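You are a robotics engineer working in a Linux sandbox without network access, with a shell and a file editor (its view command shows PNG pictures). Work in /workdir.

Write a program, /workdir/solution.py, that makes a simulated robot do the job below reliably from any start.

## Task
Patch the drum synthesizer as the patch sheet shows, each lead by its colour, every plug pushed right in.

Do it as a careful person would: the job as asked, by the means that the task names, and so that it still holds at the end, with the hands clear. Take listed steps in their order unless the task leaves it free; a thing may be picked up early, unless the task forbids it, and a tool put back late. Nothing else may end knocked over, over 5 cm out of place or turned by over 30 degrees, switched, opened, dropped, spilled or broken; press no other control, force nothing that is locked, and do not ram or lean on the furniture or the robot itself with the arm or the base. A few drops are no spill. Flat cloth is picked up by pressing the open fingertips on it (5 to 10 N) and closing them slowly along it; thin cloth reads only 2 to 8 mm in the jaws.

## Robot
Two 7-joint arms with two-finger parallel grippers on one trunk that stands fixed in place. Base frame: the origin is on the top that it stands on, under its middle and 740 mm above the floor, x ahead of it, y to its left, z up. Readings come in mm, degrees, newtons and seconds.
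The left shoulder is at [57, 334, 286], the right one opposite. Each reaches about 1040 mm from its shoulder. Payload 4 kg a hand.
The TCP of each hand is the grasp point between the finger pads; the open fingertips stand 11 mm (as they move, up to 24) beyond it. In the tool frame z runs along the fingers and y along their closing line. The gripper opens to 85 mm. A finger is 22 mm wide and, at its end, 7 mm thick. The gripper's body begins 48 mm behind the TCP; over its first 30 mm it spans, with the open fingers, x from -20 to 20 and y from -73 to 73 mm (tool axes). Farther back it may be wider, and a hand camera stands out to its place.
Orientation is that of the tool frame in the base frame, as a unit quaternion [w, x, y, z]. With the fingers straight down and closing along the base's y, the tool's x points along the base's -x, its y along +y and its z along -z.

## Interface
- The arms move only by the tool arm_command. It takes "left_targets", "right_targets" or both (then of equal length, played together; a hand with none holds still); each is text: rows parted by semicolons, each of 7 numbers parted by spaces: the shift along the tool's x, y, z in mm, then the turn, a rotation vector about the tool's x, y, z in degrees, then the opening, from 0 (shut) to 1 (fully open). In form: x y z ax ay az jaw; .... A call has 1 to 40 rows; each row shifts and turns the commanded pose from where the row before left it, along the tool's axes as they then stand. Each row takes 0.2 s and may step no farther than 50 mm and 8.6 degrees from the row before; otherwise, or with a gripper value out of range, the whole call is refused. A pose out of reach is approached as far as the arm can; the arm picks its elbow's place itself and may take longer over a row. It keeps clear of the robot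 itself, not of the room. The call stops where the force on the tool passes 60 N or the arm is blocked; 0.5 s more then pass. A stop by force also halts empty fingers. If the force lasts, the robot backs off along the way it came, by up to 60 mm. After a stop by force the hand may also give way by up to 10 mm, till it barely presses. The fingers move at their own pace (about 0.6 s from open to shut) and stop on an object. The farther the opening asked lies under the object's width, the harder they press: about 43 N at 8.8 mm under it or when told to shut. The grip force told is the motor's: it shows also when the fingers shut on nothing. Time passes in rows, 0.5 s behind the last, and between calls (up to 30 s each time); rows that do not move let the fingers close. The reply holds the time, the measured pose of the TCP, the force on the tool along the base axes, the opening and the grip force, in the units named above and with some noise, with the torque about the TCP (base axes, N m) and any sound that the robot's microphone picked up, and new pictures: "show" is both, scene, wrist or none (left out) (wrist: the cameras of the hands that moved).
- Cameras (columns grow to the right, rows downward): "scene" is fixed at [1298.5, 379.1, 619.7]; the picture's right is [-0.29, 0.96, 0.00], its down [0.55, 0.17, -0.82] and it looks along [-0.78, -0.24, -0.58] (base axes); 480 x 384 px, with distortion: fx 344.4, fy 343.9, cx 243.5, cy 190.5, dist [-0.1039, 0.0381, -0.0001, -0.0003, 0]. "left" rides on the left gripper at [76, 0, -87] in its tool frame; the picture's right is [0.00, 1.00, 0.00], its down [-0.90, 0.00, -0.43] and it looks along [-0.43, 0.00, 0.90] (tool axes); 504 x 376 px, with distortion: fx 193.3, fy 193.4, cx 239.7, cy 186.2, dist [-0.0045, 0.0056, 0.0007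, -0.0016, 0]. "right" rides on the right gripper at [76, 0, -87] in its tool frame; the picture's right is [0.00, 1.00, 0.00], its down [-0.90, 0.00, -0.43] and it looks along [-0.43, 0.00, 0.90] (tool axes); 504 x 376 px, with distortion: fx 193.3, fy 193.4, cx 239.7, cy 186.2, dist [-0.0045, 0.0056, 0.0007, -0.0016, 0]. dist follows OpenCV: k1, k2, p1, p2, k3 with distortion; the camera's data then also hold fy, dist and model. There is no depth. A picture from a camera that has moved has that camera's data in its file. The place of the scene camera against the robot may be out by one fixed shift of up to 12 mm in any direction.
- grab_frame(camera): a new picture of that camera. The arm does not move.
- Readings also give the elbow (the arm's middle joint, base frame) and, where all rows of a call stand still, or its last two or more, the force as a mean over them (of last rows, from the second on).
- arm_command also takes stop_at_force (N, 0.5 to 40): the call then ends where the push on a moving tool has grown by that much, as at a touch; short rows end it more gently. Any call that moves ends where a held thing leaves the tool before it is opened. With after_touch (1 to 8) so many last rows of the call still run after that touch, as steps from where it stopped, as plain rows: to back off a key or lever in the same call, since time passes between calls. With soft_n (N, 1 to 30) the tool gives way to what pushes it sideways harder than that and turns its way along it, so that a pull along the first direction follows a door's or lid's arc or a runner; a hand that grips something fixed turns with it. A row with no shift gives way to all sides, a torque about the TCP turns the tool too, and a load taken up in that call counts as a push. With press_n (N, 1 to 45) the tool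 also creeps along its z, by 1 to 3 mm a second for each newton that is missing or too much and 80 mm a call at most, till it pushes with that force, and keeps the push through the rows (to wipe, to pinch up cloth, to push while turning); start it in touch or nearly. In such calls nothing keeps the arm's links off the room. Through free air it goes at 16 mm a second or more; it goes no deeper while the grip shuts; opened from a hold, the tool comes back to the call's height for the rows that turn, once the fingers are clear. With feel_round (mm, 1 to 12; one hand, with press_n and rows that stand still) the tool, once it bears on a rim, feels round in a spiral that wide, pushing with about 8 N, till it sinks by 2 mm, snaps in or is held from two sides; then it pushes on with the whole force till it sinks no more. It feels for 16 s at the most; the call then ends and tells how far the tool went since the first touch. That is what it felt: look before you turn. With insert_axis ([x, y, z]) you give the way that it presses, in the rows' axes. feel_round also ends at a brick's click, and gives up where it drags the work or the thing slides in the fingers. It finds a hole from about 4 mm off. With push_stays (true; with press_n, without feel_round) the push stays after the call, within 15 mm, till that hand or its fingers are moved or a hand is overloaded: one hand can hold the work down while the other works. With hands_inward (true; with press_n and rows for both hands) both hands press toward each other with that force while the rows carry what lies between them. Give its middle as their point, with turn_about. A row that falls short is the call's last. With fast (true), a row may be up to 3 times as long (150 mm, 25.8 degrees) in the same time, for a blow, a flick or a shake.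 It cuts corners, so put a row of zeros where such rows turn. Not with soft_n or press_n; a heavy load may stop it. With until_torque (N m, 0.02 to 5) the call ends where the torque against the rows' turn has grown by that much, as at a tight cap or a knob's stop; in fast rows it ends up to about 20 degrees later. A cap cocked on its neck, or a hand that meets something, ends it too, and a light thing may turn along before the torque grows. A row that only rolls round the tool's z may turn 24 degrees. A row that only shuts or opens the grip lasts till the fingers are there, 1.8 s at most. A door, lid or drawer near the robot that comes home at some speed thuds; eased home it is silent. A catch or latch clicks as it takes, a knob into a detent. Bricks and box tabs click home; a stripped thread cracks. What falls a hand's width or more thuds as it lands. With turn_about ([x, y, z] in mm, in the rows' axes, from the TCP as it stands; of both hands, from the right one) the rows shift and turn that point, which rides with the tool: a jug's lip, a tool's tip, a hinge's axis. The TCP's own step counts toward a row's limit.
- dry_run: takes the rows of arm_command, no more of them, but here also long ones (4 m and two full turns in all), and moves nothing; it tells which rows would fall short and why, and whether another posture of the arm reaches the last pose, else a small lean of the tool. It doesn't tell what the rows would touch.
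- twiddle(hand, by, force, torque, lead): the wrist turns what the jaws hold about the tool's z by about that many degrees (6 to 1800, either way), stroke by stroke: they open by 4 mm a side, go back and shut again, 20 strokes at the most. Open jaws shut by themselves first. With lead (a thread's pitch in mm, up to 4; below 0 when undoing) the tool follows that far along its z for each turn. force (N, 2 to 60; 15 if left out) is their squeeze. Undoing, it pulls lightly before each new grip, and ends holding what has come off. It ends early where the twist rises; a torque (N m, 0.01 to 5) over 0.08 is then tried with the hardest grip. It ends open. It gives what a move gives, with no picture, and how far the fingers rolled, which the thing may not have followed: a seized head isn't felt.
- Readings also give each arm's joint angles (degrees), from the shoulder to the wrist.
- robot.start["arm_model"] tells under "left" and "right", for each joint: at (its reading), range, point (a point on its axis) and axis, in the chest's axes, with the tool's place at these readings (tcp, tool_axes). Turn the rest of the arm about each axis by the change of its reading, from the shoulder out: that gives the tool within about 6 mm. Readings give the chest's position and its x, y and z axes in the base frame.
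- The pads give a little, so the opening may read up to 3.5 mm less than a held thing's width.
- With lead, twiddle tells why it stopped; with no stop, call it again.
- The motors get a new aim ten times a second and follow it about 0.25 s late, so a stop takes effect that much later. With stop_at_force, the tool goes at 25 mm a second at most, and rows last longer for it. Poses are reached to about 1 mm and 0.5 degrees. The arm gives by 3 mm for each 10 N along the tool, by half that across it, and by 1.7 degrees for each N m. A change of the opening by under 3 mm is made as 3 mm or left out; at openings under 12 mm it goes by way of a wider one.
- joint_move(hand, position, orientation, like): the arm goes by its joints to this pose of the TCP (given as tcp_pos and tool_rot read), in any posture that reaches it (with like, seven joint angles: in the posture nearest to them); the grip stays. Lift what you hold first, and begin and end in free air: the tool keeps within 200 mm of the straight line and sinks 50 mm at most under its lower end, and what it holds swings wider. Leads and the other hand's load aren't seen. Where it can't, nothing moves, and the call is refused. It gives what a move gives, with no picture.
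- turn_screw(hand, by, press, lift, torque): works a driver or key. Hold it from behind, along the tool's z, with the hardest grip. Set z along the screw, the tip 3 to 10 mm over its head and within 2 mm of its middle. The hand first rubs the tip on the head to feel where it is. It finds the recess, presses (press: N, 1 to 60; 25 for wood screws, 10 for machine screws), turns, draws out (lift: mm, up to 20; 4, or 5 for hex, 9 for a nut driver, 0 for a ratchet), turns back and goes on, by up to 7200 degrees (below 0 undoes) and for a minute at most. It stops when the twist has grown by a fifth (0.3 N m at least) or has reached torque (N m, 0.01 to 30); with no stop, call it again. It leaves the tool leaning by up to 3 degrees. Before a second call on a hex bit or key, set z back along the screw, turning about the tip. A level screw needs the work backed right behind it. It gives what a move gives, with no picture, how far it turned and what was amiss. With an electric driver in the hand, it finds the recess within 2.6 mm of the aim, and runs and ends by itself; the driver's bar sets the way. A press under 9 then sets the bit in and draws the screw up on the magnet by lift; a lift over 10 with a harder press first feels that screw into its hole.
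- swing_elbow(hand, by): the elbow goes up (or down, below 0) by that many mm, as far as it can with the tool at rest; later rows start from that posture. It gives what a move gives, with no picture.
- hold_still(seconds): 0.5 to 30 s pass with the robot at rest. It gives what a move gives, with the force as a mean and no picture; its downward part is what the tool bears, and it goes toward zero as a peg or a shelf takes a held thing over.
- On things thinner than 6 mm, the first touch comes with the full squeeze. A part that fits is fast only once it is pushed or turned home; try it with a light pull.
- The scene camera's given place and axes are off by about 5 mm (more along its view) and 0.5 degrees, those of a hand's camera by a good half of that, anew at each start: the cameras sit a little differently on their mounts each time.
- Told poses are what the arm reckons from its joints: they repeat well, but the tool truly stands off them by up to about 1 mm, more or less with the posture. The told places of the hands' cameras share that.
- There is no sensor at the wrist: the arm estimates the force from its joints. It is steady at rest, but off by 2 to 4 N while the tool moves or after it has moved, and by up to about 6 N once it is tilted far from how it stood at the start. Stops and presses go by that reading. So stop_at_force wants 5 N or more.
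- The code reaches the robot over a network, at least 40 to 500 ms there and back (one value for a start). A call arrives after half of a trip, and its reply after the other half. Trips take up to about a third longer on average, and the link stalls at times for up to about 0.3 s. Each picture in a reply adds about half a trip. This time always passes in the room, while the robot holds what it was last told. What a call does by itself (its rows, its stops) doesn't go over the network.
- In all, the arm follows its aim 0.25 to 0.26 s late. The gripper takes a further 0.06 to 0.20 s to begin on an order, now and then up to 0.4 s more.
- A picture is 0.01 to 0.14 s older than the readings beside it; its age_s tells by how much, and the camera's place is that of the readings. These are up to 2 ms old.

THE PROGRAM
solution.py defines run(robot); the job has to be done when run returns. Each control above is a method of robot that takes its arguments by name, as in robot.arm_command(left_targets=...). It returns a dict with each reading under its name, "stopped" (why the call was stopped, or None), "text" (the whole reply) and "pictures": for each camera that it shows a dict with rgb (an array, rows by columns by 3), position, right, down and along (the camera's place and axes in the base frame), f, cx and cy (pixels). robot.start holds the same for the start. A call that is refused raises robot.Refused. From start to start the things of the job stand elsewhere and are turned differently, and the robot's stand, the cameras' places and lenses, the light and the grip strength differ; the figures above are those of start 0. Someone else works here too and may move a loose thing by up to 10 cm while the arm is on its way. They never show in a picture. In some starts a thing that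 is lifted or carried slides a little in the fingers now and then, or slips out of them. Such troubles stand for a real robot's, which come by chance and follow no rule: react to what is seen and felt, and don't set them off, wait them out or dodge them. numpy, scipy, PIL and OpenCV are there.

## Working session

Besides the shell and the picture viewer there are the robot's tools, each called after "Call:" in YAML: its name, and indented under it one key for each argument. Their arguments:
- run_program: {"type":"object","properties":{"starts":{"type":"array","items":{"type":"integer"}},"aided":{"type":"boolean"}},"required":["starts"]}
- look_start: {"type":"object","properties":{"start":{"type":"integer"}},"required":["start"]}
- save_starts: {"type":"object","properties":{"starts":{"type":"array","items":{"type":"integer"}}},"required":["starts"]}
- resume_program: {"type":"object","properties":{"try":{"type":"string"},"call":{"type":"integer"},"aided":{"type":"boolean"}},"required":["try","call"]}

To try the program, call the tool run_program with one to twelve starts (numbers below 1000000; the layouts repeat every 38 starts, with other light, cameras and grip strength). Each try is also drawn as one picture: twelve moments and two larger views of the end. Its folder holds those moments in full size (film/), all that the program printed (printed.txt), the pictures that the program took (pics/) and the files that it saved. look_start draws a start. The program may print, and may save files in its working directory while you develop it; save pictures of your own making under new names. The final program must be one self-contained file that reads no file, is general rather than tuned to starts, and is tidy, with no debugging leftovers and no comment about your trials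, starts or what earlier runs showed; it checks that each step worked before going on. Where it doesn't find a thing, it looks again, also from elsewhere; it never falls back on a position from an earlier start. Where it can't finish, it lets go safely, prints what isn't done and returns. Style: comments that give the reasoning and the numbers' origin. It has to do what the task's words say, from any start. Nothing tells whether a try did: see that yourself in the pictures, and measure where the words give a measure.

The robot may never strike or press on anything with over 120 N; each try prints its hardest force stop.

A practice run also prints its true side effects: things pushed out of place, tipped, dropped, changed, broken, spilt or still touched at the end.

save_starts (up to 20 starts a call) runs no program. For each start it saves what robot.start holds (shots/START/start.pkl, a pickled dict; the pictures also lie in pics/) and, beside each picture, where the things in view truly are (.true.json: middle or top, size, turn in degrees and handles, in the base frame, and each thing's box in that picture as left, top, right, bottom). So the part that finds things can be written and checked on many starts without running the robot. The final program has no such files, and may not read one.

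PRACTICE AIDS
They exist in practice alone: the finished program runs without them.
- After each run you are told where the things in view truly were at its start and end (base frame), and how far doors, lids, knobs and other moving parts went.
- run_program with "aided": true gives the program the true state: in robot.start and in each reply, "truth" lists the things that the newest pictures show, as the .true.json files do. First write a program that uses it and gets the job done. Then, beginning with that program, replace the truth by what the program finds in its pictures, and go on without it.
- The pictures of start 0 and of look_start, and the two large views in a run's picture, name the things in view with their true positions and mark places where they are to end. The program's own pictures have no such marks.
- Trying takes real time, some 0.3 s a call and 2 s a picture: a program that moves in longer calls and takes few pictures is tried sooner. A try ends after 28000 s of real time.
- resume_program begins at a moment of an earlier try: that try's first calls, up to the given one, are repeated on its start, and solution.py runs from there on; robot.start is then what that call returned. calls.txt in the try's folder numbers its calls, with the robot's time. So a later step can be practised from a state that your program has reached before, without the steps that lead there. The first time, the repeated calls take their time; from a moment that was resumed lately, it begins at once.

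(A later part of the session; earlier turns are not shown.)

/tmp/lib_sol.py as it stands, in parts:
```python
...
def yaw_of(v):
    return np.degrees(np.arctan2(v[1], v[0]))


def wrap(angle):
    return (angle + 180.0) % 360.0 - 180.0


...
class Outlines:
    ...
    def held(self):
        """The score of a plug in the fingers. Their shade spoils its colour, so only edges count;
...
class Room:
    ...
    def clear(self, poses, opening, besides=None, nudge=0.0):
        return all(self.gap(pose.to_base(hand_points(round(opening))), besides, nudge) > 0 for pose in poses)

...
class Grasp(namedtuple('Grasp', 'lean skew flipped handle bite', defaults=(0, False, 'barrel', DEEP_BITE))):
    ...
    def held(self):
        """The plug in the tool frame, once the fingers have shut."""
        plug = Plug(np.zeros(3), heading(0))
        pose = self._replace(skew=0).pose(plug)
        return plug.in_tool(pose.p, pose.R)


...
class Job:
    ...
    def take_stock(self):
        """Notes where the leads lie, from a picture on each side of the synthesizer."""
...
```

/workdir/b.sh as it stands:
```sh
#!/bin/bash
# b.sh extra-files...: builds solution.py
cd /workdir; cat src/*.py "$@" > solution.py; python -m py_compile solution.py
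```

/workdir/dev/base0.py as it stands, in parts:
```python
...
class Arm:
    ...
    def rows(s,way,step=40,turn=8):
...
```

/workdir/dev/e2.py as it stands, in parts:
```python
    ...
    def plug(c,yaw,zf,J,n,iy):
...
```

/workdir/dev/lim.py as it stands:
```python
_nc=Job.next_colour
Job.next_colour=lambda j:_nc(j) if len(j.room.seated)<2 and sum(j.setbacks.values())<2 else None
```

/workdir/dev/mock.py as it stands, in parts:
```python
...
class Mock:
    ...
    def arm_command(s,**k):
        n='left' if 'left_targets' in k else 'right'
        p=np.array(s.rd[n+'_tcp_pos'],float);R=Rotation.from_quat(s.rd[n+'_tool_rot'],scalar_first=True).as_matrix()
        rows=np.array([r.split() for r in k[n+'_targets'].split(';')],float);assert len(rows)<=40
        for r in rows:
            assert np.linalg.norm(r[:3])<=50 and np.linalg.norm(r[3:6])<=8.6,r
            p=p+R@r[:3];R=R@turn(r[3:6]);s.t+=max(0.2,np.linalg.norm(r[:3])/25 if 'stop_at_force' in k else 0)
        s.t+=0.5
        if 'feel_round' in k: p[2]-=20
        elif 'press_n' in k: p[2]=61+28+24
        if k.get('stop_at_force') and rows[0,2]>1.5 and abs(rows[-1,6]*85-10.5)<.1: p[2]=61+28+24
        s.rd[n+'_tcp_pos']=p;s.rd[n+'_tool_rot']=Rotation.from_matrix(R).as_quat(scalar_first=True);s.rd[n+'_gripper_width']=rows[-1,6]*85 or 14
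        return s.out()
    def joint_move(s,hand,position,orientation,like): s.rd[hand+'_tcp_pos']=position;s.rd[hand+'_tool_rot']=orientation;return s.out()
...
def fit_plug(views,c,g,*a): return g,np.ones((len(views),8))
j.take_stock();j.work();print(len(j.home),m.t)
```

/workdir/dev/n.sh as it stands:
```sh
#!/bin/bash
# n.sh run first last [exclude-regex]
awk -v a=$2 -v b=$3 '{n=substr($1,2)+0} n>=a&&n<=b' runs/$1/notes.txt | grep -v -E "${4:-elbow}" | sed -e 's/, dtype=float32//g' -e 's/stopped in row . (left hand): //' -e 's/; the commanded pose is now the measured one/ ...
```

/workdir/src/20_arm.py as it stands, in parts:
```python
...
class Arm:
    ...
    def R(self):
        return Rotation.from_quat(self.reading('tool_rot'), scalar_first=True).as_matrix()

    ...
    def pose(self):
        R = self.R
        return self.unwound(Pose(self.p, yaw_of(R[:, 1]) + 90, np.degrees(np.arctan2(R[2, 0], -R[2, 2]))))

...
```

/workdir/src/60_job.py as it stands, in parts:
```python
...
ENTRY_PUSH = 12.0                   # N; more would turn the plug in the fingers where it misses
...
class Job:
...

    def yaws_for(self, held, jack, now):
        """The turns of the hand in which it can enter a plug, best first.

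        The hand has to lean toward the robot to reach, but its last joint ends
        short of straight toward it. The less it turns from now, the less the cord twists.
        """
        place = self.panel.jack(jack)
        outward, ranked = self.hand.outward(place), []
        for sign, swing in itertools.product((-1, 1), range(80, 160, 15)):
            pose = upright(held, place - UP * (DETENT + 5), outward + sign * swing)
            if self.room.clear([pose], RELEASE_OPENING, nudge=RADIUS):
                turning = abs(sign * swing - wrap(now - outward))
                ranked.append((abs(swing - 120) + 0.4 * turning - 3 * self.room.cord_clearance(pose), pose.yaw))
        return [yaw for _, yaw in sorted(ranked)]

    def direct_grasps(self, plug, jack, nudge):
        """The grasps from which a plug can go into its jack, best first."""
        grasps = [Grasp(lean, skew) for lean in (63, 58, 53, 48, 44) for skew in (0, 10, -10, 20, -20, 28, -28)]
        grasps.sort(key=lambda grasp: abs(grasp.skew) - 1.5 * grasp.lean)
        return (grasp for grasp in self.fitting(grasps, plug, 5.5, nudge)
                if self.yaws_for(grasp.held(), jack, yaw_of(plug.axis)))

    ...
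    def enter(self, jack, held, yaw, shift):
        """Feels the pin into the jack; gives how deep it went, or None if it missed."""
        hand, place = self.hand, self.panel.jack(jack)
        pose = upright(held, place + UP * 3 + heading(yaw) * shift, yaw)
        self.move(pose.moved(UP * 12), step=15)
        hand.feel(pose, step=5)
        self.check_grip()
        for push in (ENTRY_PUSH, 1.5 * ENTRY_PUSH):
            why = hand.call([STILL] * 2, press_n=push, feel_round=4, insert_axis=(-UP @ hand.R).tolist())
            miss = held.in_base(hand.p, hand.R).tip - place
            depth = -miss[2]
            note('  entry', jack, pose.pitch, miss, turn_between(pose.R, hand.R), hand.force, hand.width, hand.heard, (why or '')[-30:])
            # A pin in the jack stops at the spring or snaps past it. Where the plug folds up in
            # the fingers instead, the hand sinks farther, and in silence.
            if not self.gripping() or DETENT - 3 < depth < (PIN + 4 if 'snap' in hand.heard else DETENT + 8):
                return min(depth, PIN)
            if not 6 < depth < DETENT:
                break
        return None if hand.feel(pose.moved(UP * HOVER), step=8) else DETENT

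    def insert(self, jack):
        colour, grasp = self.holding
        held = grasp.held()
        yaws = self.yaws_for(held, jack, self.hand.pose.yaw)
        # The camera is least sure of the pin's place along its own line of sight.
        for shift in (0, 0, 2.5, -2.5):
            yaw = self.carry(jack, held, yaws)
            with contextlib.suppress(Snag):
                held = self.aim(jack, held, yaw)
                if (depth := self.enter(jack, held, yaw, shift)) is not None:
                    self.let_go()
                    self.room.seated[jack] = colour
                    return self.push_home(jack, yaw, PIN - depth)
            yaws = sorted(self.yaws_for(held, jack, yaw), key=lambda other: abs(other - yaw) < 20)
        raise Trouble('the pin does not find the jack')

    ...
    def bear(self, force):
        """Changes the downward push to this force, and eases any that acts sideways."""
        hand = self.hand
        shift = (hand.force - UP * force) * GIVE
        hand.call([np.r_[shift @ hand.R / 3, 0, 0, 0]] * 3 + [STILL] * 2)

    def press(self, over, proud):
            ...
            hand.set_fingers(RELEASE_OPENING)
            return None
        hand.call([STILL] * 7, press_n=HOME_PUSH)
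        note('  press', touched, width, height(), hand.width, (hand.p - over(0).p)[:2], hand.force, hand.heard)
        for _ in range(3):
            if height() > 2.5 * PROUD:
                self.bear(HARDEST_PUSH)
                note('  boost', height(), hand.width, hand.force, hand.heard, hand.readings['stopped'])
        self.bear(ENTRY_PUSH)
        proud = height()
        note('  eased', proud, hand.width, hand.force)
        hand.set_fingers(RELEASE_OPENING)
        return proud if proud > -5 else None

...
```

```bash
        got = hand.feel(over(height, 14 * sign), step=3)
        note('  comb', sign, height, got, hand.force)
        hand.feel(over(height), over(BARREL + 10))

    def push_home(self, jack, yaw, proud):
        """Presses an entered plug right in, combing in four directions if it stays proud."""
        hand, misses = self.hand, 0
        across = yaw + 90 * np.sign(wrap(hand.outward(self.panel.jack(jack)) - yaw))
        for turned, sign in ((yaw, 0), (yaw, -1), (yaw, 1), (across, 1), (across, -1), (yaw, -1), (yaw, 1)):
            # The press itself gives by 17 mm; a far jack is reached with a slight lean.
            leans = (functools.partial(self.astride, jack, turned, pitch=pitch) for pitch in (0, -6, 6, -12, 12))
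            over = next((over for over in leans if hand.reaches(over(BARREL + 30), over(0, -20), over(0, 20))), None)
            if over is None:
                continue
            if sign and PROUD <= proud < 3 * PROUD:
                self.comb(over, sign)
            felt = self.press(over, proud)
            misses, proud = (misses + 1, 0) if felt is None else (0, felt)
            if misses == 2:
                del self.room.seated[jack]
                self.whereabouts[self.colour_of(jack)] = self.panel.middle
                raise Trouble('the plug is not in its jack')
            if not misses and proud < PROUD:
                self.home.add(jack)
                break
        hand.feel(self.astride(jack, yaw, BARREL + 15))
        self.withdraw()

    # ----- the whole -----

    def colour_of(self, jack):
        return next(colour for colour, jacks in self.patch.items() if jack in jacks)

    def plug_one(self, colour):
        """Brings one plug of a lead a step nearer to its jack."""
        # The nearer plug goes first, to the nearer jack, so that the other is dragged least.
        plugs = sorted(self.find(colour), key=lambda plug: np.linalg.norm(plug.middle - self.panel.middle))
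        jack = min(self.open_jacks(colour), key=lambda jack: np.linalg.norm(self.panel.jack(jack) - plugs[0].middle))
        plug, direct, grasp, path = self.plan(plugs, jack)
        if self.take(colour, plug, grasp, path) > 4 and direct:
            self.insert(jack)
        else:
            self.lay_down()

    def recover(self):
        """Leaves the hand empty and clear of everything."""
        if self.holding:
            try:
                self.check_grip()
                self.lay_down()
            except Trouble as trouble:
                note('  recover', trouble)
                self.let_go()
        with contextlib.suppress(Trouble):
            self.withdraw()

    def next_colour(self):
        """A lead that is begun is finished first. Those on the board come before those on the table."""
        def order(colour):
            u = self.panel.local(self.whereabouts.get(colour, self.panel.place(1000, 0)))[0]
            return self.setbacks[colour] // 5, len(self.open_jacks(colour)), u > 0, abs(u)

        todo = [colour for colour in self.patch if self.open_jacks(colour) and self.setbacks[colour] < 10]
        return min(todo, key=order, default=None)

    def prepare(self):
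        self.survey()
        self.take_stock()

    def work(self):
        while colour := self.next_colour():
            before = len(self.room.seated)
            try:
                self.plug_one(colour)
            except Trouble as trouble:
                note('TROUBLE', colour, trouble)
                self.recover()
            self.setbacks[colour] += len(self.room.seated) <= before
        self.recover()
        for place, yaw, pitch in (((84, 40, 400), 0, 20), ((-60, 60, 380), -90, -15), ((84, -60, 380), 0, 45)):
            self.look_from((self.panel.place(*place), self.front + yaw, pitch))


def run(robot):
    job = Job(robot)
    job.prepare()
    job.work()
    print(len(job.room.seated), 'seated', len(job.home), 'home')
E
python - <<'E'
p='/workdir/src/30_panel.py';s=open(p).read()
a=s.index('def adjust');b=s.index('def white_balance')
s=s[:a]+'''def adjust(panel, sightings, mount_error=np.zeros(6)):
    """Fits the panel's pose to the jacks seen in views, and with it the camera's
    mount, by as much as that may be off.

    Each view may be off a little by itself, since the arm stands off its told
    pose. Gives the panel, the mount's change and the rms miss in pixels.
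    """
    spread = np.r_[10.0, 10.0, 2.0, mount_error, np.tile(POSTURE_ERROR, len(sightings))]

    def unpack(offsets):
        x = offsets * spread
        return panel.moved(x[:2], x[2]), x[3:9], x[9:].reshape(-1, 6)

    def misses(offsets):
        trial, mount, postures = unpack(offsets)
        for (view, _), posture in zip(sightings, postures):
            view.correct(mount + posture)
        return np.concatenate([jack_misses(view, trial, jacks) for view, jacks in sightings] + [offsets])

    best = least_squares(misses, spread * 0, loss='soft_l1').x
    return *unpack(best)[:2], 0.25 * np.sqrt(np.mean(misses(best)[:-len(spread)] ** 2))


'''+s[b:]
open(p,'w').write(s)
p='/workdir/src/20_arm.py';s=open(p).read()
s=s.replace('''    def feel(self, *poses, step=10.0):
        """Moves until something holds the hand back; tells whether it got through.

        The reading's own error can stop it too, but not twice at one place.
        """''','''    def feel(self, *poses, step=10.0, patience=3):
        """Moves until something holds the hand back; tells whether it got through.

        The reading's own error can stop it too, but not twice at one place.
        """''').replace("if len(stops) == 3 or","if len(stops) == patience or")
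open(p,'w').write(s)
p='/workdir/dev/rec.py';s=open(p).read()
s=s.replace("post=(j.post.p.tolist(),float(j.post.yaw),float(j.post.pitch)),","tried=[(a.tolist(),b) for a,b in j.tried],").replace("failures=dict(j.failures)","setbacks=dict(j.setbacks)").replace("(j.hand,j.watcher)","(j.hand,j.idle)")
s=s.replace(";j.post=Pose(np.array(d['post'][0]),*d['post'][1:])",";j.tried=[(np.array(a),b) for a,b in d.get('tried',[])]").replace("j.failures.update(d['failures'])","j.setbacks.update(d.get('setbacks',{}))")
open(p,'w').write(s)
p='/workdir/dev/lim.py';s=open(p).read().replace('failures','setbacks');open(p,'w').write(s)
E
cat > dev/feas.py <<'E'
exec(open('/workdir/dev/why.py').read().split("if __name__")[0])
import re,time
for run in sys.argv[1:]:
    L=load('/workdir/runs/'+run);rd=dict(L[0][2]);S=states(run)
    for l in notes(run):
        w=l.split()
        if len(w)>3 and w[2]=='seen':
            c=int(w[0][1:]);col=w[3];j=Job(Fake(rd));_load(j,[s for s in S if s[0]<=c][-1][2]);P=j.panel
            plugs=[]
            for m in re.finditer(r'\(\(\[([^\]]*)\]\), (-?\d+), (-?\d+)',l):
                x=np.array(m[1].split(','),float);a=np.radians(int(m[3]));plugs.append(Plug(P.place(*x),heading(j.front+int(m[2]))*np.cos(a)-UP*np.sin(a)))
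            j.room.lying[col]=plugs;j.hand.reaches=lambda *a:True;j.empty_route=lambda g:[g];j.tried=[]
            plugs=sorted(plugs,key=lambda p:np.linalg.norm(p.middle-P.middle));jack=min(j.open_jacks(col),key=lambda k:np.linalg.norm(P.jack(k)-plugs[0].middle))
            N=[];note=lambda *a:N.append(a);t=time.time()
            try: p,d,g,_=j.plan(plugs,jack);r=(N[-1][1],N[-1][2],g.lean,g.skew,g.flipped,round(g.bite,1))
            except Trouble as e: r=e;p=plugs[0]
            print(run[9:],c,col,len(plugs),P.local(p.middle).round(),round(wrap(yaw_of(p.axis)-j.front)),round(np.degrees(np.arcsin(-p.axis[2]))),r,'%.1fs'%(time.time()-t))
E
python dev/feas.py 018_start0 018_start4 018_start10 018_start31 018_start19 | sed 's/np.float64//' | awk '{k=$1 $3 int($5) int($6/8); if(k!=p) print; p=k}' | cut -c1-120
```

```text
0 31 blue 2 [-87.  99.  18.] -1 0 ('direct', 0, 63, 20, False, (6.3)) 0.1s
0 68 blue 1 [-114.  150.   28.] -43 20 ('direct', 0, 63, 0, False, (9.0)) 0.0s
0 106 green 2 [-163.   98.   18.] -1 -2 ('direct', 0, 58, 0, False, (6.2)) 0.0s
0 149 green 1 [-112.   84.   31.] -58 23 ('direct', 0, 63, 0, False, (9.0)) 0.0s
0 223 yellow 2 [-238.   98.   18.] 2 0 ('direct', 0, 63, 0, False, (6.3)) 0.0s
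0 265 yellow 1 [-135.   69.   25.] -67 14 ('direct', 0, 53, 0, False, (9.0)) 0.0s
0 323 purple 2 [-313.   97.   18.] -1 -2 ('direct', 0, 58, 0, False, (6.2)) 0.0s
0 362 purple 1 [-130.   70.   30.] -83 21 ('direct', 0, 63, 0, False, (9.0)) 0.0s
0 435 red 2 [ 270. -135.    7.] 22 -1 ('direct', 0, 63, 0, False, (6.3)) 0.0s
0 473 red 1 [ 285. -125.    7.] 112 1 ('direct', 0, 44, -10, False, (6.4)) 0.1s
0 514 white 2 [389.  62.   7.] 16 0 ('direct', 0, 63, 0, False, (6.3)) 0.0s
0 564 white 1 [374.  80.   7.] 82 2 ('direct', 0, 63, 0, False, (6.4)) 0.0s
0 657 green 1 [176.  43.  77.] 120 -8 ('direct', 0, 44, 0, False, (9.0)) 0.1s
0 706 red 1 [ 286. -125.    7.] 112 0 ('direct', 0, 44, -10, False, (6.3)) 0.1s
4 31 blue 2 [-87.  99.  18.] 2 1 ('direct', 0, 53, 10, False, (6.4)) 0.1s
4 68 blue 1 [-109.  145.   32.] -43 25 ('direct', 0, 63, 0, False, (9.0)) 0.0s
4 124 blue 1 [ 73. -23.  70.] -121 -7 ('relief', 0, 20, -28, False, (3.7)) 0.3s
4 138 green 2 [-161.   99.   18.] 0 -1 ('direct', 0, 53, 0, False, (6.2)) 0.0s
4 176 green 1 [-94.  70.  35.] -61 31 ('direct', 0, 63, 0, False, (9.0)) 0.0s
4 215 yellow 2 [-237.   99.   18.] 2 0 ('direct', 0, 53, 0, False, (6.3)) 0.0s
4 254 yellow 1 [-138.   65.   23.] -63 11 ('direct', 0, 48, 0, False, (9.0)) 0.0s
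4 273 purple 2 [-311.   99.   18.] 2 0 ('direct', 0, 48, 0, False, (6.3)) 0.1s
4 311 purple 1 [-142.   52.   26.] -80 16 ('relief', 0, 20, 15, False, (9.0)) 0.2s
4 329 red 2 [ 291. -111.    7.] -29 0 ('direct', 0, 63, 0, False, (6.3)) 0.0s
4 367 red 1 [ 344. -112.   10.] 94 -6 ('direct', 0, 53, 0, False, (8.8)) 0.0s
4 447 red 1 [244. 144.  11.] 3 11 ('barrel', 0, 40, 28, True, (8.8)) 0.0s
4 495 white 2 [394.  -9.   8.] 29 3 ('direct', 0, 63, 0, False, (7.4)) 0.0s
4 539 white 1 [367.  33.   8.] 118 4 ('direct', 0, 63, 0, False, (7.5)) 0.0s
4 581 white 1 [ 90. -39.  73.] -58 12 no plug can be taken 0.5s
4 645 blue 1 [ 74. -28.  70.] 41 -9 ('pin', 0, 20, 0, True, (9.0)) 0.2s
4 683 purple 1 [138.  21. 102.] -130 11 ('direct', 0, 63, 0, False, (9.0)) 0.0s
4 723 white 1 [-236. -145.   11.] 100 12 no plug can be taken 0.6s
4 740 white 1 [ 55. -28.  70.] -37 6 no plug can be taken 0.6s
4 750 white 1 [-256. -142.   10.] 86 6 no plug can be taken 0.7s
4 775 purple 1 [120.  12.  85.] -130 5 ('direct', 0, 58, 20, False, (9.0)) 0.1s
4 823 red 1 [244. 143.  11.] 1 11 ('direct', 0, 58, -28, False, (9.0)) 0.1s
4 868 yellow 1 [-137.   63.   24.] -60 14 ('direct', 0, 53, 0, False, (9.0)) 0.0s
4 890 yellow 1 [-137.   64.   25.] -55 14 ('direct', 0, 53, 0, False, (9.0)) 0.0s
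10 31 blue 2 [-87.  99.  18.] 0 0 ('direct', 0, 58, 20, False, (6.3)) 0.1s
10 64 blue 1 [-116.  152.   25.] -43 16 ('direct', 0, 53, 0, False, (9.0)) 0.0s
10 102 green 2 [-161.   99.   19.] -1 -3 ('direct', 0, 53, 0, False, (7.0)) 0.1s
10 143 green 1 [-97.  78.  35.] -62 28 ('direct', 0, 63, 0, False, (9.0)) 0.0s
10 182 yellow 2 [-236.  100.   18.] 0 -1 ('direct', 0, 53, 0, False, (6.2)) 0.1s
10 224 yellow 1 [-144.   75.   22.] -63 10 ('direct', 0, 48, 0, False, (9.0)) 0.1s
10 264 purple 2 [-311.   99.   19.] 0 -2 ('direct', 0, 53, 0, False, (7.1)) 0.1s
10 302 purple 1 [-149.   60.   24.] -77 14 ('relief', 0, 20, 15, False, (9.0)) 0.3s
10 320 red 2 [267. -49.   7.] -8 0 ('direct', 0, 63, 0, False, (6.3)) 0.0s
10 360 red 1 [340.  24.  11.] 57 11 ('direct', 0, 58, 0, False, (9.0)) 0.1s
10 390 white 2 [322. -12.  10.] 68 6 ('direct', 0, 63, -28, False, (9.0)) 0.1s
10 430 yellow 1 [-142.   75.   19.] -61 3 ('relief', 0, 20, -28, False, (9.0)) 0.2s
10 453 purple 1 [-149.   61.   24.] -77 14 ('relief', 0, 20, 15, False, (9.0)) 0.3s
10 471 red 1 [341.  25.  10.] 60 6 ('direct', 2.5, 53, -20, False, (9.0)) 0.2s
10 487 white 2 [322. -13.  10.] 69 5 ('direct', 0, 63, -28, False, (9.0)) 0.1s
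31 31 blue 2 [-87. 100.  18.] 0 0 ('direct', 0, 63, 20, False, (6.3)) 0.0s
31 68 blue 1 [-115.  153.   27.] -46 19 ('direct', 0, 58, 0, False, (9.0)) 0.0s
31 104 green 2 [-162.  100.   18.] -1 -2 ('direct', 0, 53, 0, False, (6.1)) 0.1s
31 143 green 1 [-103.   81.   34.] -63 28 ('direct', 0, 63, 0, False, (9.0)) 0.0s
31 182 yellow 2 [-238.  100.   18.] 2 0 ('direct', 0, 58, 0, False, (6.3)) 0.0s
31 221 yellow 1 [-141.   72.   24.] -66 9 ('direct', 0, 48, 0, False, (9.0)) 0.0s
31 240 purple 2 [-313.  100.   18.] 2 -1 ('direct', 0, 63, 0, False, (6.3)) 0.0s
31 279 purple 1 [-121.   53.   32.] -89 24 ('direct', 0, 63, 10, False, (9.0)) 0.0s
31 317 red 2 [ 264. -117.    7.] -8 -1 ('direct', 0, 63, 0, False, (6.3)) 0.0s
31 355 red 1 [295. -92.   8.] 98 -5 ('barrel', 0, 20, 0, False, (6.4)) 0.1s
31 381 red 1 [-165.   -1.   19.] -58 3 ('direct', 0, 48, 0, False, (7.7)) 0.1s
31 401 red 1 [-144.  -15.   18.] -68 -2 ('direct', 0, 44, 20, False, (6.0)) 0.1s
31 421 white 2 [337. -37.   7.] -33 0 ('direct', 0, 63, 0, False, (6.3)) 0.0s
31 475 white 1 [365.  61.   8.] 103 2 ('direct', 0, 58, 0, False, (7.4)) 0.0s
31 525 white 1 [ 40. -74.  27.] -89 -18 no plug can be taken 0.1s
31 558 green 1 [152.  37.  83.] -113 20 ('direct', 0, 63, 0, False, (9.0)) 0.0s
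31 597 red 1 [-145.  -15.   19.] -68 -3 ('direct', 0, 44, 20, False, (6.9)) 0.1s
31 638 white 1 [ 31. -57.  68.] -106 -1 no plug can be taken 0.6s
31 682 green 1 [180.  42.  83.] 112 -7 ('direct', 0, 48, 0, False, (9.0)) 0.1s
31 700 yellow 1 [-137.   76.   25.] -70 14 ('direct', 0, 53, 0, False, (9.0)) 0.0s
31 760 yellow 1 [-19.  68.  68.] -128 1 ('direct', 0, 53, 0, False, (6.4)) 0.1s
31 807 yellow 1 [-149.   63.   23.] -118 13 ('direct', 0, 53, 0, False, (9.0)) 0.1s
19 31 blue 2 [-87. 101.  18.] -2 -1 ('direct', 0, 53, 20, False, (6.2)) 0.1s
19 68 blue 1 [-85. 135.  38.] -62 36 ('direct', 0, 63, 0, False, (9.0)) 0.0s
19 128 green 2 [-162.  100.   18.] 1 -1 ('direct', 0, 53, 0, False, (6.2)) 0.0s
19 166 green 1 [-11.  75.  71.] -86 -13 ('direct', 0, 53, -10, False, (8.3)) 0.0s
19 204 yellow 2 [-237.  100.   18.] 2 0 ('direct', 0, 53, 0, False, (6.3)) 0.0s
19 242 yellow 1 [-86.  58.  19.] -84 -4 ('barrel', 0, 20, 0, True, (8.1)) 0.1s
19 263 yellow 1 [-174.   28.   19.] -104 -3 ('direct', 0, 63, -28, False, (7.2)) 0.1s
19 303 purple 2 [-312.  100.   18.] 2 0 ('direct', 0, 53, 0, False, (6.3)) 0.1s
19 343 purple 1 [ 52. 119.  80.] -63 -20 ('direct', 0, 44, 0, False, (9.0)) 0.0s
19 453 white 2 [426.  14.  16.] -65 -8 ('direct', 0, 58, 20, False, (9.0)) 0.1s
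19 467 white 2 [334. -70.  10.] 117 -13 ('direct', 0, 48, 20, False, (8.0)) 0.1s
19 496 green 1 [-15.  77.  71.] -87 -11 ('direct', 0, 48, -28, False, (8.2)) 0.1s
19 552 purple 1 [ 53. 121.  76.] -54 -12 ('direct', 0, 53, -10, False, (9.0)) 0.0s
19 606 blue 2 [284. 128.   9.] -13 8 ('direct', 0, 63, 0, False, (8.7)) 0.0s
19 689 white 2 [334. -70.   7.] 108 1 ('direct', 0, 63, 28, False, (6.3)) 0.1s
19 705 white 2 [429.  -8.  12.] -113 12 ('direct', 0, 63, 0, False, (9.0)) 0.0s
19 744 blue 1 [227. 157.  20.] -17 -8 ('pin', 0, 20, 0, True, (9.0)) 0.1s
```

```bash
cd /workdir; python - <<'E'
p='/workdir/dev/mock.py';s=open(p).read()
s=s.replace("""        if 'feel_round' in k: p[2]-=20
        elif 'press_n' in k: p[2]=61+28+24
        if k.get('stop_at_force') and rows[0,2]>1.5 and abs(rows[-1,6]*85-10.5)<.1: p[2]=61+28+24
""","""        if 'feel_round' in k: p[2]-=20
        elif 'press_n' in k: p[2]=61+28+24
        if k.get('stop_at_force') and rows[0,2]>1.5 and abs(rows[-1,6]*85-10.5)<.1: p[2]=61+28+24
        if len(rows)==5 and rows[0,6]==0 and not k.get('stop_at_force') and abs(R[2,2])>.99: p[2]=61+28+24
""")
s=s.replace("j.take_stock();","fit_held=lambda v,c,g:g\nj.follow_panel=lambda *a:True\nj.take_stock();")
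open(p,'w').write(s)
E
time python dev/mock.py | cut -c1-150 | tail -30; ./b.sh dev/rec.py
```

```text
  plan relief 0 Grasp(lean=20, skew=0, flipped=True, handle='relief', bite=n
take blue [-105.   60.   18.] [-37.5 -92.7   0. ] [0. 0. 0.] [8.]
  grip 14.0 0.0 6.3012970255211975 [ 0.  0. -0.] [0. 0. 0.]
  lay [-230.   60.   18.] -96.38416393951246 25
  seen purple [(array([-105.,   60.,   18.]), -70, 0, array([8., 8.]))]
  plan pin 0 Grasp(lean=20, skew=0, flipped=False, handle='pin', bite=np.
take purple [-105.   60.   18.] [-37.5 -92.7   0. ] [0. 0. 0.] [8.]
  grip 14.0 0.0 6.299285709724682 [-0. -0.  0.] [0. 0. 0.]
  lay [375. -60.   7.] 120.02562603015633 25
  seen purple [(array([-105.,   60.,   18.]), -70, 0, array([8., 8.]))]
  plan barrel 0 Grasp(lean=20, skew=0, flipped=False, handle='barrel', bite=
take purple [-105.   60.   18.] [-37.5 -92.7   0. ] [0. 0. 0.] [8.]
  grip 14.0 0.0 6.300809595717038 [-0. -0. -0.] [0. 0. 0.]
  lay [375. -60.   7.] 120.02562603015633 25
  seen purple [(array([-105.,   60.,   18.]), -70, 0, array([8., 8.]))]
  plan relief 0 Grasp(lean=20, skew=0, flipped=True, handle='relief', bite=n
take purple [-105.   60.   18.] [-37.5 -92.7   0. ] [0. 0. 0.] [8.]
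  grip 14.0 0.0 6.300900534580375 [-0. -0. -0.] [0. 0. 0.]
  lay [375. -60.   7.] 120.02562603015633 25
  seen purple [(array([-105.,   60.,   18.]), -70, 0, array([8., 8.]))]
  plan pin 0 Grasp(lean=20, skew=0, flipped=False, handle='pin', bite=np.
take purple [-105.   60.   18.] [-37.5 -92.7   0. ] [0. 0. 0.] [8.]
  grip 14.0 0.0 6.299502053520786 [-0. -0.  0.] [0. 0. 0.]
  lay [375. -60.   7.] 120.02562603015633 25
  seen purple [(array([-105.,   60.,   18.]), -70, 0, array([8., 8.]))]
  plan barrel 0 Grasp(lean=20, skew=0, flipped=False, handle='barrel', bite=
take purple [-105.   60.   18.] [-37.5 -92.7   0. ] [0. 0. 0.] [8.]
  grip 14.0 0.0 6.299265521454995 [ 0. -0.  0.] [0. 0. 0.]
  lay [375. -60.   7.] 120.02562603015633 25
8 2389.148247015425
real	0m35.289s
user	0m34.840s
sys	0m0.314s
```

```bash
cd /workdir; python - <<'E'
p='/workdir/src/60_job.py';s=open(p).read()
s=s.replace("""            self.setbacks[colour] += len(self.room.seated) <= before
""","""            if len(self.room.seated) > before:
                self.tried.clear()
            else:
                self.setbacks[colour] += 1
""")
open(p,'w').write(s)
E
python dev/mock.py | cut -c1-150 | tail -3; ./b.sh dev/rec.py dev/lim.py
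```

```text
  grip 14.0 0.0 6.301080930671443 [ 0.  0. -0.] [0. 0. 0.]
  lay [375. -60.   7.] 120.02562603015633 25
8 2297.436557546347
```

Call:
run_program:
  starts: [25,19,4]
  aided: true

```text
start 25: the program ran to its end; ended at 229 s after 116 calls; force stops 0; side effects: none; picture: runs/021_start25/film.png
truly, at the start (base frame, mm): synth lead middle [566.0, 438.0, 5.0]; synth lead plug middle [668.0, 323.0, 7.0], turned -142.0 degrees; synth lead plug middle [660.0, 389.0, 7.0], turned -115.0 degrees; synth lead middle [433.0, 49.0, 14.0]; synth lead plug middle [534.0, -69.0, 18.0], turned 47.0 degrees; synth lead plug middle [526.0, -10.0, 18.0], turned 47.0 degrees; synth lead middle [331.0, -60.0, 14.0]; synth lead plug middle [432.0, -178.0, 18.0], turned 47.0 degrees; synth lead plug middle [424.0, -119.0, 18.0], turned 47.0 degrees; synth lead middle [382.0, -6.0, 14.0]; synth lead plug middle [483.0, -124.0, 18.0], turned 47.0 degrees; synth lead plug middle [475.0, -64.0, 18.0], turned 47.0 degrees; synth lead middle [653.0, 479.0, 3.0]; synth lead plug middle [777.0, 388.0, 7.0], turned 57.0 degrees; synth lead plug middle [758.0, 442.0, 7.0], turned 61.0 degrees; synth lead middle [279.0, -115.0, 14.0]
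truly, at the end (base frame, mm): synth lead middle [566.0, 438.0, 5.0]; synth lead plug middle [668.0, 323.0, 7.0], turned -142.0 degrees; synth lead plug middle [660.0, 389.0, 7.0], turned -115.0 degrees; synth lead middle [667.0, 180.0, 120.0]; synth lead plug middle [582.0, 211.0, 65.0], turned -80.0 degrees; synth lead plug middle [611.0, 107.0, 65.0], turned -52.0 degrees; synth lead middle [331.0, -60.0, 14.0]; synth lead plug middle [432.0, -179.0, 18.0], turned 47.0 degrees; synth lead plug middle [424.0, -119.0, 18.0], turned 47.0 degrees; synth lead middle [382.0, -6.0, 14.0]; synth lead plug middle [483.0, -124.0, 18.0], turned 47.0 degrees; synth lead plug middle [475.0, -65.0, 18.0], turned 47.0 degrees; synth lead middle [653.0, 479.0, 3.0]; synth lead plug middle [777.0, 388.0, 7.0], turned 57.0 degrees; synth lead plug middle [758.0, 442.0, 7.0], turned 61.0 degrees; synth lead middle [279.0, -115.0, 14.0]
0 troubles; 2 seated 2 home ; real 455 cpu 18

start 19: the program ran to its end; ended at 195 s after 112 calls; force stops 0; side effects: none; picture: runs/021_start19/film.png
truly, at the start (base frame, mm): synth lead middle [258.0, 543.0, 3.0]; synth lead plug middle [408.0, 504.0, 7.0], turned 81.0 degrees; synth lead plug middle [369.0, 548.0, 7.0], turned 81.0 degrees; synth lead middle [462.0, 132.0, 14.0]; synth lead plug middle [616.0, 117.0, 18.0], turned 91.0 degrees; synth lead plug middle [570.0, 154.0, 18.0], turned 91.0 degrees; synth lead middle [463.0, -18.0, 14.0]; synth lead plug middle [618.0, -33.0, 18.0], turned 91.0 degrees; synth lead plug middle [572.0, 4.0, 18.0], turned 91.0 degrees; synth lead middle [463.0, 57.0, 14.0]; synth lead plug middle [617.0, 42.0, 18.0], turned 91.0 degrees; synth lead plug middle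 [571.0, 79.0, 18.0], turned 91.0 degrees; synth lead middle [259.0, 629.0, 3.0]; synth lead plug middle [414.0, 624.0, 7.0], turned 95.0 degrees; synth lead plug middle [365.0, 658.0, 7.0], turned 95.0 degrees; synth lead middle [464.0, -93.0, 14.0]
truly, at the end (base frame, mm): synth lead middle [258.0, 543.0, 3.0]; synth lead plug middle [408.0, 504.0, 7.0], turned 81.0 degrees; synth lead plug middle [369.0, 548.0, 7.0], turned 81.0 degrees; synth lead middle [464.0, 338.0, 98.0]; synth lead plug middle [457.0, 352.0, 65.0], turned -42.0 degrees; synth lead plug middle [550.0, 297.0, 65.0], turned -173.0 degrees; synth lead middle [463.0, -18.0, 14.0]; synth lead plug middle [618.0, -33.0, 18.0], turned 91.0 degrees; synth lead plug middle [572.0, 4.0, 18.0], turned 91.0 degrees; synth lead middle [463.0, 57.0, 14.0]; synth lead plug middle [617.0, 42.0, 18.0], turned 91.0 degrees; synth lead plug middle [571.0, 79.0, 18.0], turned 91.0 degrees; synth lead middle [259.0, 629.0, 3.0]; synth lead plug middle [414.0, 624.0, 7.0], turned 95.0 degrees; synth lead plug middle [365.0, 658.0, 7.0], turned 95.0 degrees; synth lead middle [464.0, -93.0, 14.0]
0 troubles; 2 seated 2 home ; real 413 cpu 18

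start 4: the program ran to its end; ended at 194 s after 114 calls; force stops 0; side effects: none; picture: runs/021_start4/film.png
truly, at the start (base frame, mm): synth lead middle [591.0, 542.0, 5.0]; synth lead plug middle [622.0, 389.0, 7.0], turned 17.0 degrees; synth lead plug middle [649.0, 449.0, 8.0], turned 18.0 degrees; synth lead middle [412.0, 37.0, 14.0]; synth lead plug middle [508.0, -85.0, 18.0], turned 45.0 degrees; synth lead plug middle [503.0, -25.0, 18.0], turned 44.0 degrees; synth lead middle [305.0, -68.0, 14.0]; synth lead plug middle [401.0, -190.0, 18.0], turned 45.0 degrees; synth lead plug middle [396.0, -130.0, 18.0], turned 44.0 degrees; synth lead middle [359.0, -15.0, 14.0]; synth lead plug middle [454.0, -137.0, 18.0], turned 45.0 degrees; synth lead plug middle [449.0, -78.0, 18.0], turned 44.0 degrees; synth lead middle [637.0, 468.0, 3.0]; synth lead plug middle [773.0, 393.0, 7.0], turned 67.0 degrees; synth lead plug middle [745.0, 445.0, 7.0], turned 67.0 degrees; synth lead middle [251.0, -120.0, 14.0]
truly, at the end (base frame, mm): synth lead middle [591.0, 542.0, 5.0]; synth lead plug middle [622.0, 389.0, 7.0], turned 17.0 degrees; synth lead plug middle [649.0, 449.0, 8.0], turned 18.0 degrees; synth lead middle [560.0, 180.0, 98.0]; synth lead plug middle [568.0, 193.0, 65.0], turned -58.0 degrees; synth lead plug middle [592.0, 88.0, 65.0], turned 165.0 degrees; synth lead middle [305.0, -68.0, 14.0]; synth lead plug middle [401.0, -190.0, 18.0], turned 45.0 degrees; synth lead plug middle [396.0, -130.0, 18.0], turned 44.0 degrees; synth lead middle [359.0, -15.0, 14.0]; synth lead plug middle [454.0, -137.0, 18.0], turned 45.0 degrees; synth lead plug middle [449.0, -78.0, 18.0], turned 44.0 degrees; synth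 lead middle [637.0, 468.0, 3.0]; synth lead plug middle [773.0, 393.0, 7.0], turned 67.0 degrees; synth lead plug middle [745.0, 445.0, 7.0], turned 67.0 degrees; synth lead middle [251.0, -120.0, 14.0]
0 troubles; 2 seated 2 home ; real 416 cpu 18
```

```bash
cd /workdir; for r in 25 19 4; do echo == $r; dev/n.sh 021_start$r 0 330 "elbow|stock" 170; done
```

```text
== 25
#14 41s panel 0.66 [505.5 129. 61. ] 46.81 [-0.9 -0. 0.6 -0.3 0.1 0.2] 0.17
#23 61s === step blue
#29 71s seen blue [(([-125., 146., 18.]), 2, 0, ([3. , 2.6])), (([-87., 100., 18.]), -2, -1, ([2.8, 2.6]))]
#31 71s plan direct 0 Grasp(lean=58, skew=20, flipped=False, handle='barrel', bite=(6.568110676143046))
#34 78s take blue [-86.9 100.1 18.4] [ 70.9 -70.4 2.5] [-0.2 -0.2 -0. ] [2.7]
#37 83s grip 13.70 31.3 6.18 [ 0.5 -0.2 0.7] [-2.4 -2.4 1.8]
#40 85s carry (1, 2) -110.00 190.00 0 []
#42 92s follow 13 True [0.4 0. ] -0.00 0.19
#42 92s held blue [-1. -0.7 1. ] [-0.5 -1.4 0.7] -0.77
#45 94s follow 10 True [0.4 0.4] 0.01 0.37
#45 94s held blue [-0.8 -0.6 0.8] [-0.5 -1.5 0.6] -0.50
#49 102s entry (1, 2) -32.50 [ 1.8 0. -19.7] [-0.2 -1.1 -0.3] [ 1.1 -0.1 1.1] 13.70 d pose is now the measured one
#54 111s stop F [611.3 106.6 122.9] -132.61 0.30 [-1. 1.2 1.6] to [611.4 106.9 106.5]
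#56 114s press 9.40 7.60 9.60 7.90 [ 0.4 -0.8] [-15.6 9.2 45.1] 
#57 116s boost -0.60 7.90 [-7.6 3.7 31.8] heard: snap None
#58 118s eased -0.70 7.90 [-2. -0.2 21.3]
#62 124s === step blue
#68 132s seen blue [(([-114., 151., 28.]), -47, 20, ([2.7, 2.2]))]
#70 132s plan direct 0 Grasp(lean=63, skew=0, flipped=False, handle='barrel', bite=(9.0))
#73 138s take blue [-114.3 151.4 27.9] [ -5.2 -93.9 -34.1] [ 0.3 -0.5 -0.2] [2.5]
#76 144s grip 13.90 30.7 9.36 [ 0. -0. -0.1] [-2.2 -3.1 1.5]
#79 148s carry (2, 0) -110.00 190.00 0 [126]
#82 164s follow 9 True [0.1 0.3] -0.02 0.08
#82 164s held blue [-0.4 -0.2 1.2] [ 2. -0.8 -0.2] -3.64
#85 168s follow 7 True [0.5 0.5] -0.02 0.07
#85 168s held blue [-0.2 -0.4 0.2] [ 0.1 -1. 0.1] -0.43
#89 178s entry (2, 0) -27.43 [ 0.5 -0.1 -18.7] [-0.3 -0.4 -0.2] [0.4 1.1 0. ] 13.70 d pose is now the measured one
#94 185s stop F [583.2 211.1 124.3] -123.18 0.10 [-0.8 0.1 1. ] to [582.9 210.7 106.5]
#96 189s press 10.80 7.60 10.00 7.90 [1.3 0.8] [-14.4 1.9 45.9] 
#97 190s boost -0.90 7.90 [-4.4 1.5 30.7] heard: snap None
#98 192s eased -0.90 7.90 [-1. 2.2 21.5]
2 seated 2 home
== 19
#13 28s panel 0.56 [458.8 240.5 61. ] 90.49 [-1. 1.5 -0.8 0.1 0.1 0.2] 0.15
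#22 47s === step blue
#28 55s seen blue [(([-87., 101., 18.]), 2, 0, ([3. , 2.7])), (([-125., 147., 18.]), 2, 0, ([2.8, 2.7]))]
#30 55s plan direct 0 Grasp(lean=58, skew=20, flipped=False, handle='barrel', bite=(6.306408657903999))
#34 65s take blue [-86.3 101.2 18. ] [99.9 3.2 -0. ] [ 0.2 0.3 -0. ] [2.8]
#37 70s grip 13.70 33.0 6.10 [-0.2 -0.4 0.5] [ 0.1 0.3 -0.1]
#40 71s carry (1, 2) 110.00 190.00 0 []
#42 76s follow 11 True [-0.4 -0.3] -0.02 0.06
#42 76s held blue [ 0.6 -0. 0.9] [ 1.1 -0.7 0.6] -0.78
#45 78s follow 12 True [-0.3 -0.3] -0.02 0.18
#45 78s held blue [ 0.8 -0.1 0.7] [ 0.9 -0.7 0.6] -0.25
#49 90s entry (1, 2) -32.25 [ -0.4 -1.2 -19.3] [-0.7 -1.6 1.2] [-1.4 0. 0.4] 13.70 d pose is now the measured one
#54 97s stop F [549.6 296.9 123.9] 105.94 -0.11 [-0.5 0.9 1.5] to [550. 296.9 106.5]
#56 104s press 10.40 7.40 -0.60 8.20 [0.3 0.8] [-10.9 1. 40.3] heard: snap
#57 106s eased -0.50 8.20 [-4.3 0.2 25.5]
#61 111s === step blue
#67 118s seen blue [(([-106., 156., 19.]), -30, -4, ([2.7, 2.7]))]
#69 118s plan direct 0 Grasp(lean=48, skew=28, flipped=False, handle='barrel', bite=(6.84390812839492))
#72 123s take blue [-106.1 155.5 19. ] [ 86.9 -48.9 7. ] [-0.1 0.2 -0. ] [2.6]
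#75 127s grip 14.00 32.8 6.66 [-0. -0.3 0.4] [-0.4 0.7 -0.2]
#78 131s carry (2, 0) -110.00 190.00 0 [94]
#81 146s follow 6 False [0.4 0.1] 0.01 0.05
#81 146s held blue [ 1.6 -0.5 2.5] [-1.2 -0.9 4.8] 4.79
#84 149s follow 6 False [0.4 0.2] 0.02 0.03
#84 149s held blue [ 1.6 -0.3 2.7] [-1.2 -0.6 5. ] 4.80
#88 158s entry (2, 0) -37.20 [ 0.8 0.9 -19.2] [ 0.1 -2.5 0.3] [-0.2 -1. 1.3] 14.00 d pose is now the measured one
#93 165s stop F [458.1 353. 123.2] -107.41 0.07 [-1.2 -0.7 1.4] to [458. 352.9 106.5]
#95 168s press 9.70 7.40 -0.50 8.20 [ 0.4 -0.4] [-11.5 -2.3 45.1] heard: snap
#96 169s eased -0.50 8.20 [-2.4 -0.9 20.7]
2 seated 2 home
== 4
#14 26s panel 0.61 [486.8 114.5 61. ] 44.29 [ 3.6 1. 2.5 -0.1 -0. 0.1] 0.15
#23 44s === step blue
#29 53s seen blue [(([-124., 145., 18.]), 1, 0, ([2.4, 2.2])), (([-86., 99., 18.]), 0, 0, ([2.4, 2.2]))]
#31 53s plan direct 0 Grasp(lean=58, skew=20, flipped=False, handle='barrel', bite=(6.34933521155927))
#34 59s take blue [-85.8 99. 18.1] [ 71.3 -70.1 0.5] [-0.2 0.2 -0. ] [2.5]
#37 63s grip 14.00 33.9 7.07 [ 0.2 0.2 -0.3] [ 0.9 -5. -0.2]
#40 65s carry (1, 2) 110.00 190.00 0 []
#42 70s follow 11 True [0. 0.3] 0.11 0.40
#42 70s held blue [ 0.9 -0.4 1.5] [ 0.6 -1.3 1.7] 0.48
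#45 72s follow 10 True [-0.2 0.2] 0.10 0.21
#45 72s held blue [ 0.9 -0.5 1.6] [ 0.6 -1.5 1.8] 0.44
#49 84s entry (1, 2) -31.56 [ -1.5 -2.9 -29. ] [ 1. -5.2 1.1] [-2.2 -2.5 -1.8] 13.50 heard: snap d pose is now the measured one
#54 92s stop F [590.7 87.6 112.6] 85.30 0.01 [ 1.5 0.2 -0.4] to [591.2 87.4 106.5]
#56 95s press -0.90 7.50 -1.90 8.10 [0.9 0. ] [-12.3 4.2 45.6] 
#57 96s eased -1.90 8.10 [-2.5 1.8 29. ]
#61 101s === step blue
#67 110s seen blue [(([-106., 152., 19.]), -22, 2, ([2.5, 2.5]))]
#69 110s plan direct 0 Grasp(lean=63, skew=28, flipped=False, handle='barrel', bite=(6.980662305836001))
#72 114s take blue [-105.9 152.5 18.6] [ 38.1 -92.4 -4.3] [ 0.4 0.3 -0. ] [2.3]
#75 119s grip 14.00 33.8 5.89 [0.6 0.1 1.3] [ 0.2 -2.4 -4.3]
#78 123s carry (2, 0) -110.00 190.00 0 [125]
#79 133s stop the force on the tool changed by as muc [532.5 72.9 198.6] -87.06 11.46 [-0.7 -1.8 -1.4] to [558.1 180.1 203.8]
#81 138s follow 11 True [-0. 0.1] -0.06 0.06
#81 138s held blue [1.5 1. 3.2] [2.8 3.1 2.4] -1.93
#84 141s follow 9 True [-0.3 0.1] -0.02 0.26
#84 141s held blue [1.3 1.1 3.6] [3. 3.1 2.7] -2.47
#88 150s entry (2, 0) -29.47 [ -1.7 0.6 -17.9] [-0.3 -1. -0.7] [ 3.6 -2.5 0.6] 14.00 d pose is now the measured one
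#93 157s stop F [567.9 192.1 123.4] -125.49 0.21 [-0.7 0.1 -1.6] to [566.8 192.4 106.5]
#95 160s press 9.90 7.50 -1.40 8.10 [ 1.1 -0.6] [-9.8 3.9 44.8] heard: snap
#96 162s eased -1.40 8.10 [-3. -0.3 26.6]
2 seated 2 home
```

```bash
cd /workdir; python - <<'E'
p='/workdir/src/60_job.py';s=open(p).read()
s=s.replace('''    def yaws_for(self, held, jack, now):
        """The turns of the hand in which it can enter a plug, best first.

        The hand has to lean toward the robot to reach, but its last joint ends
        short of straight toward it. The less it turns from now, the less the cord twists.
        """''','''    def yaws_for(self, held, jack, source):
        """The turns of the hand in which it can enter a plug, best first.

        The hand has to lean toward the robot to reach, but its last joint ends
        short of straight toward it. It stays on the side that the plug comes from.
        """''')
s=s.replace("turning = abs(sign * swing - wrap(now - outward))","turning = abs(sign * swing - wrap(yaw_of(source - place) - outward))")
s=s.replace("self.yaws_for(grasp.held(), jack, yaw_of(plug.axis))","self.yaws_for(grasp.held(), jack, plug.middle)")
s=s.replace("""        held = grasp.held()
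        yaws = self.yaws_for(held, jack, self.hand.pose.yaw)
""","""        held, source = grasp.held(), self.hand.p
        yaws = self.yaws_for(held, jack, source)
""")
s=s.replace("self.yaws_for(held, jack, yaw)","self.yaws_for(held, jack, source)")
s=s.replace("self.bear(ENTRY_PUSH)","self.bear(3)")
s=s.replace("(why or '')[-30:]","(why or '')[30:70]")
open(p,'w').write(s)
E
./b.sh dev/rec.py; rm -rf runs/00* runs/01[0-7]*
```

```text
(no output)
```

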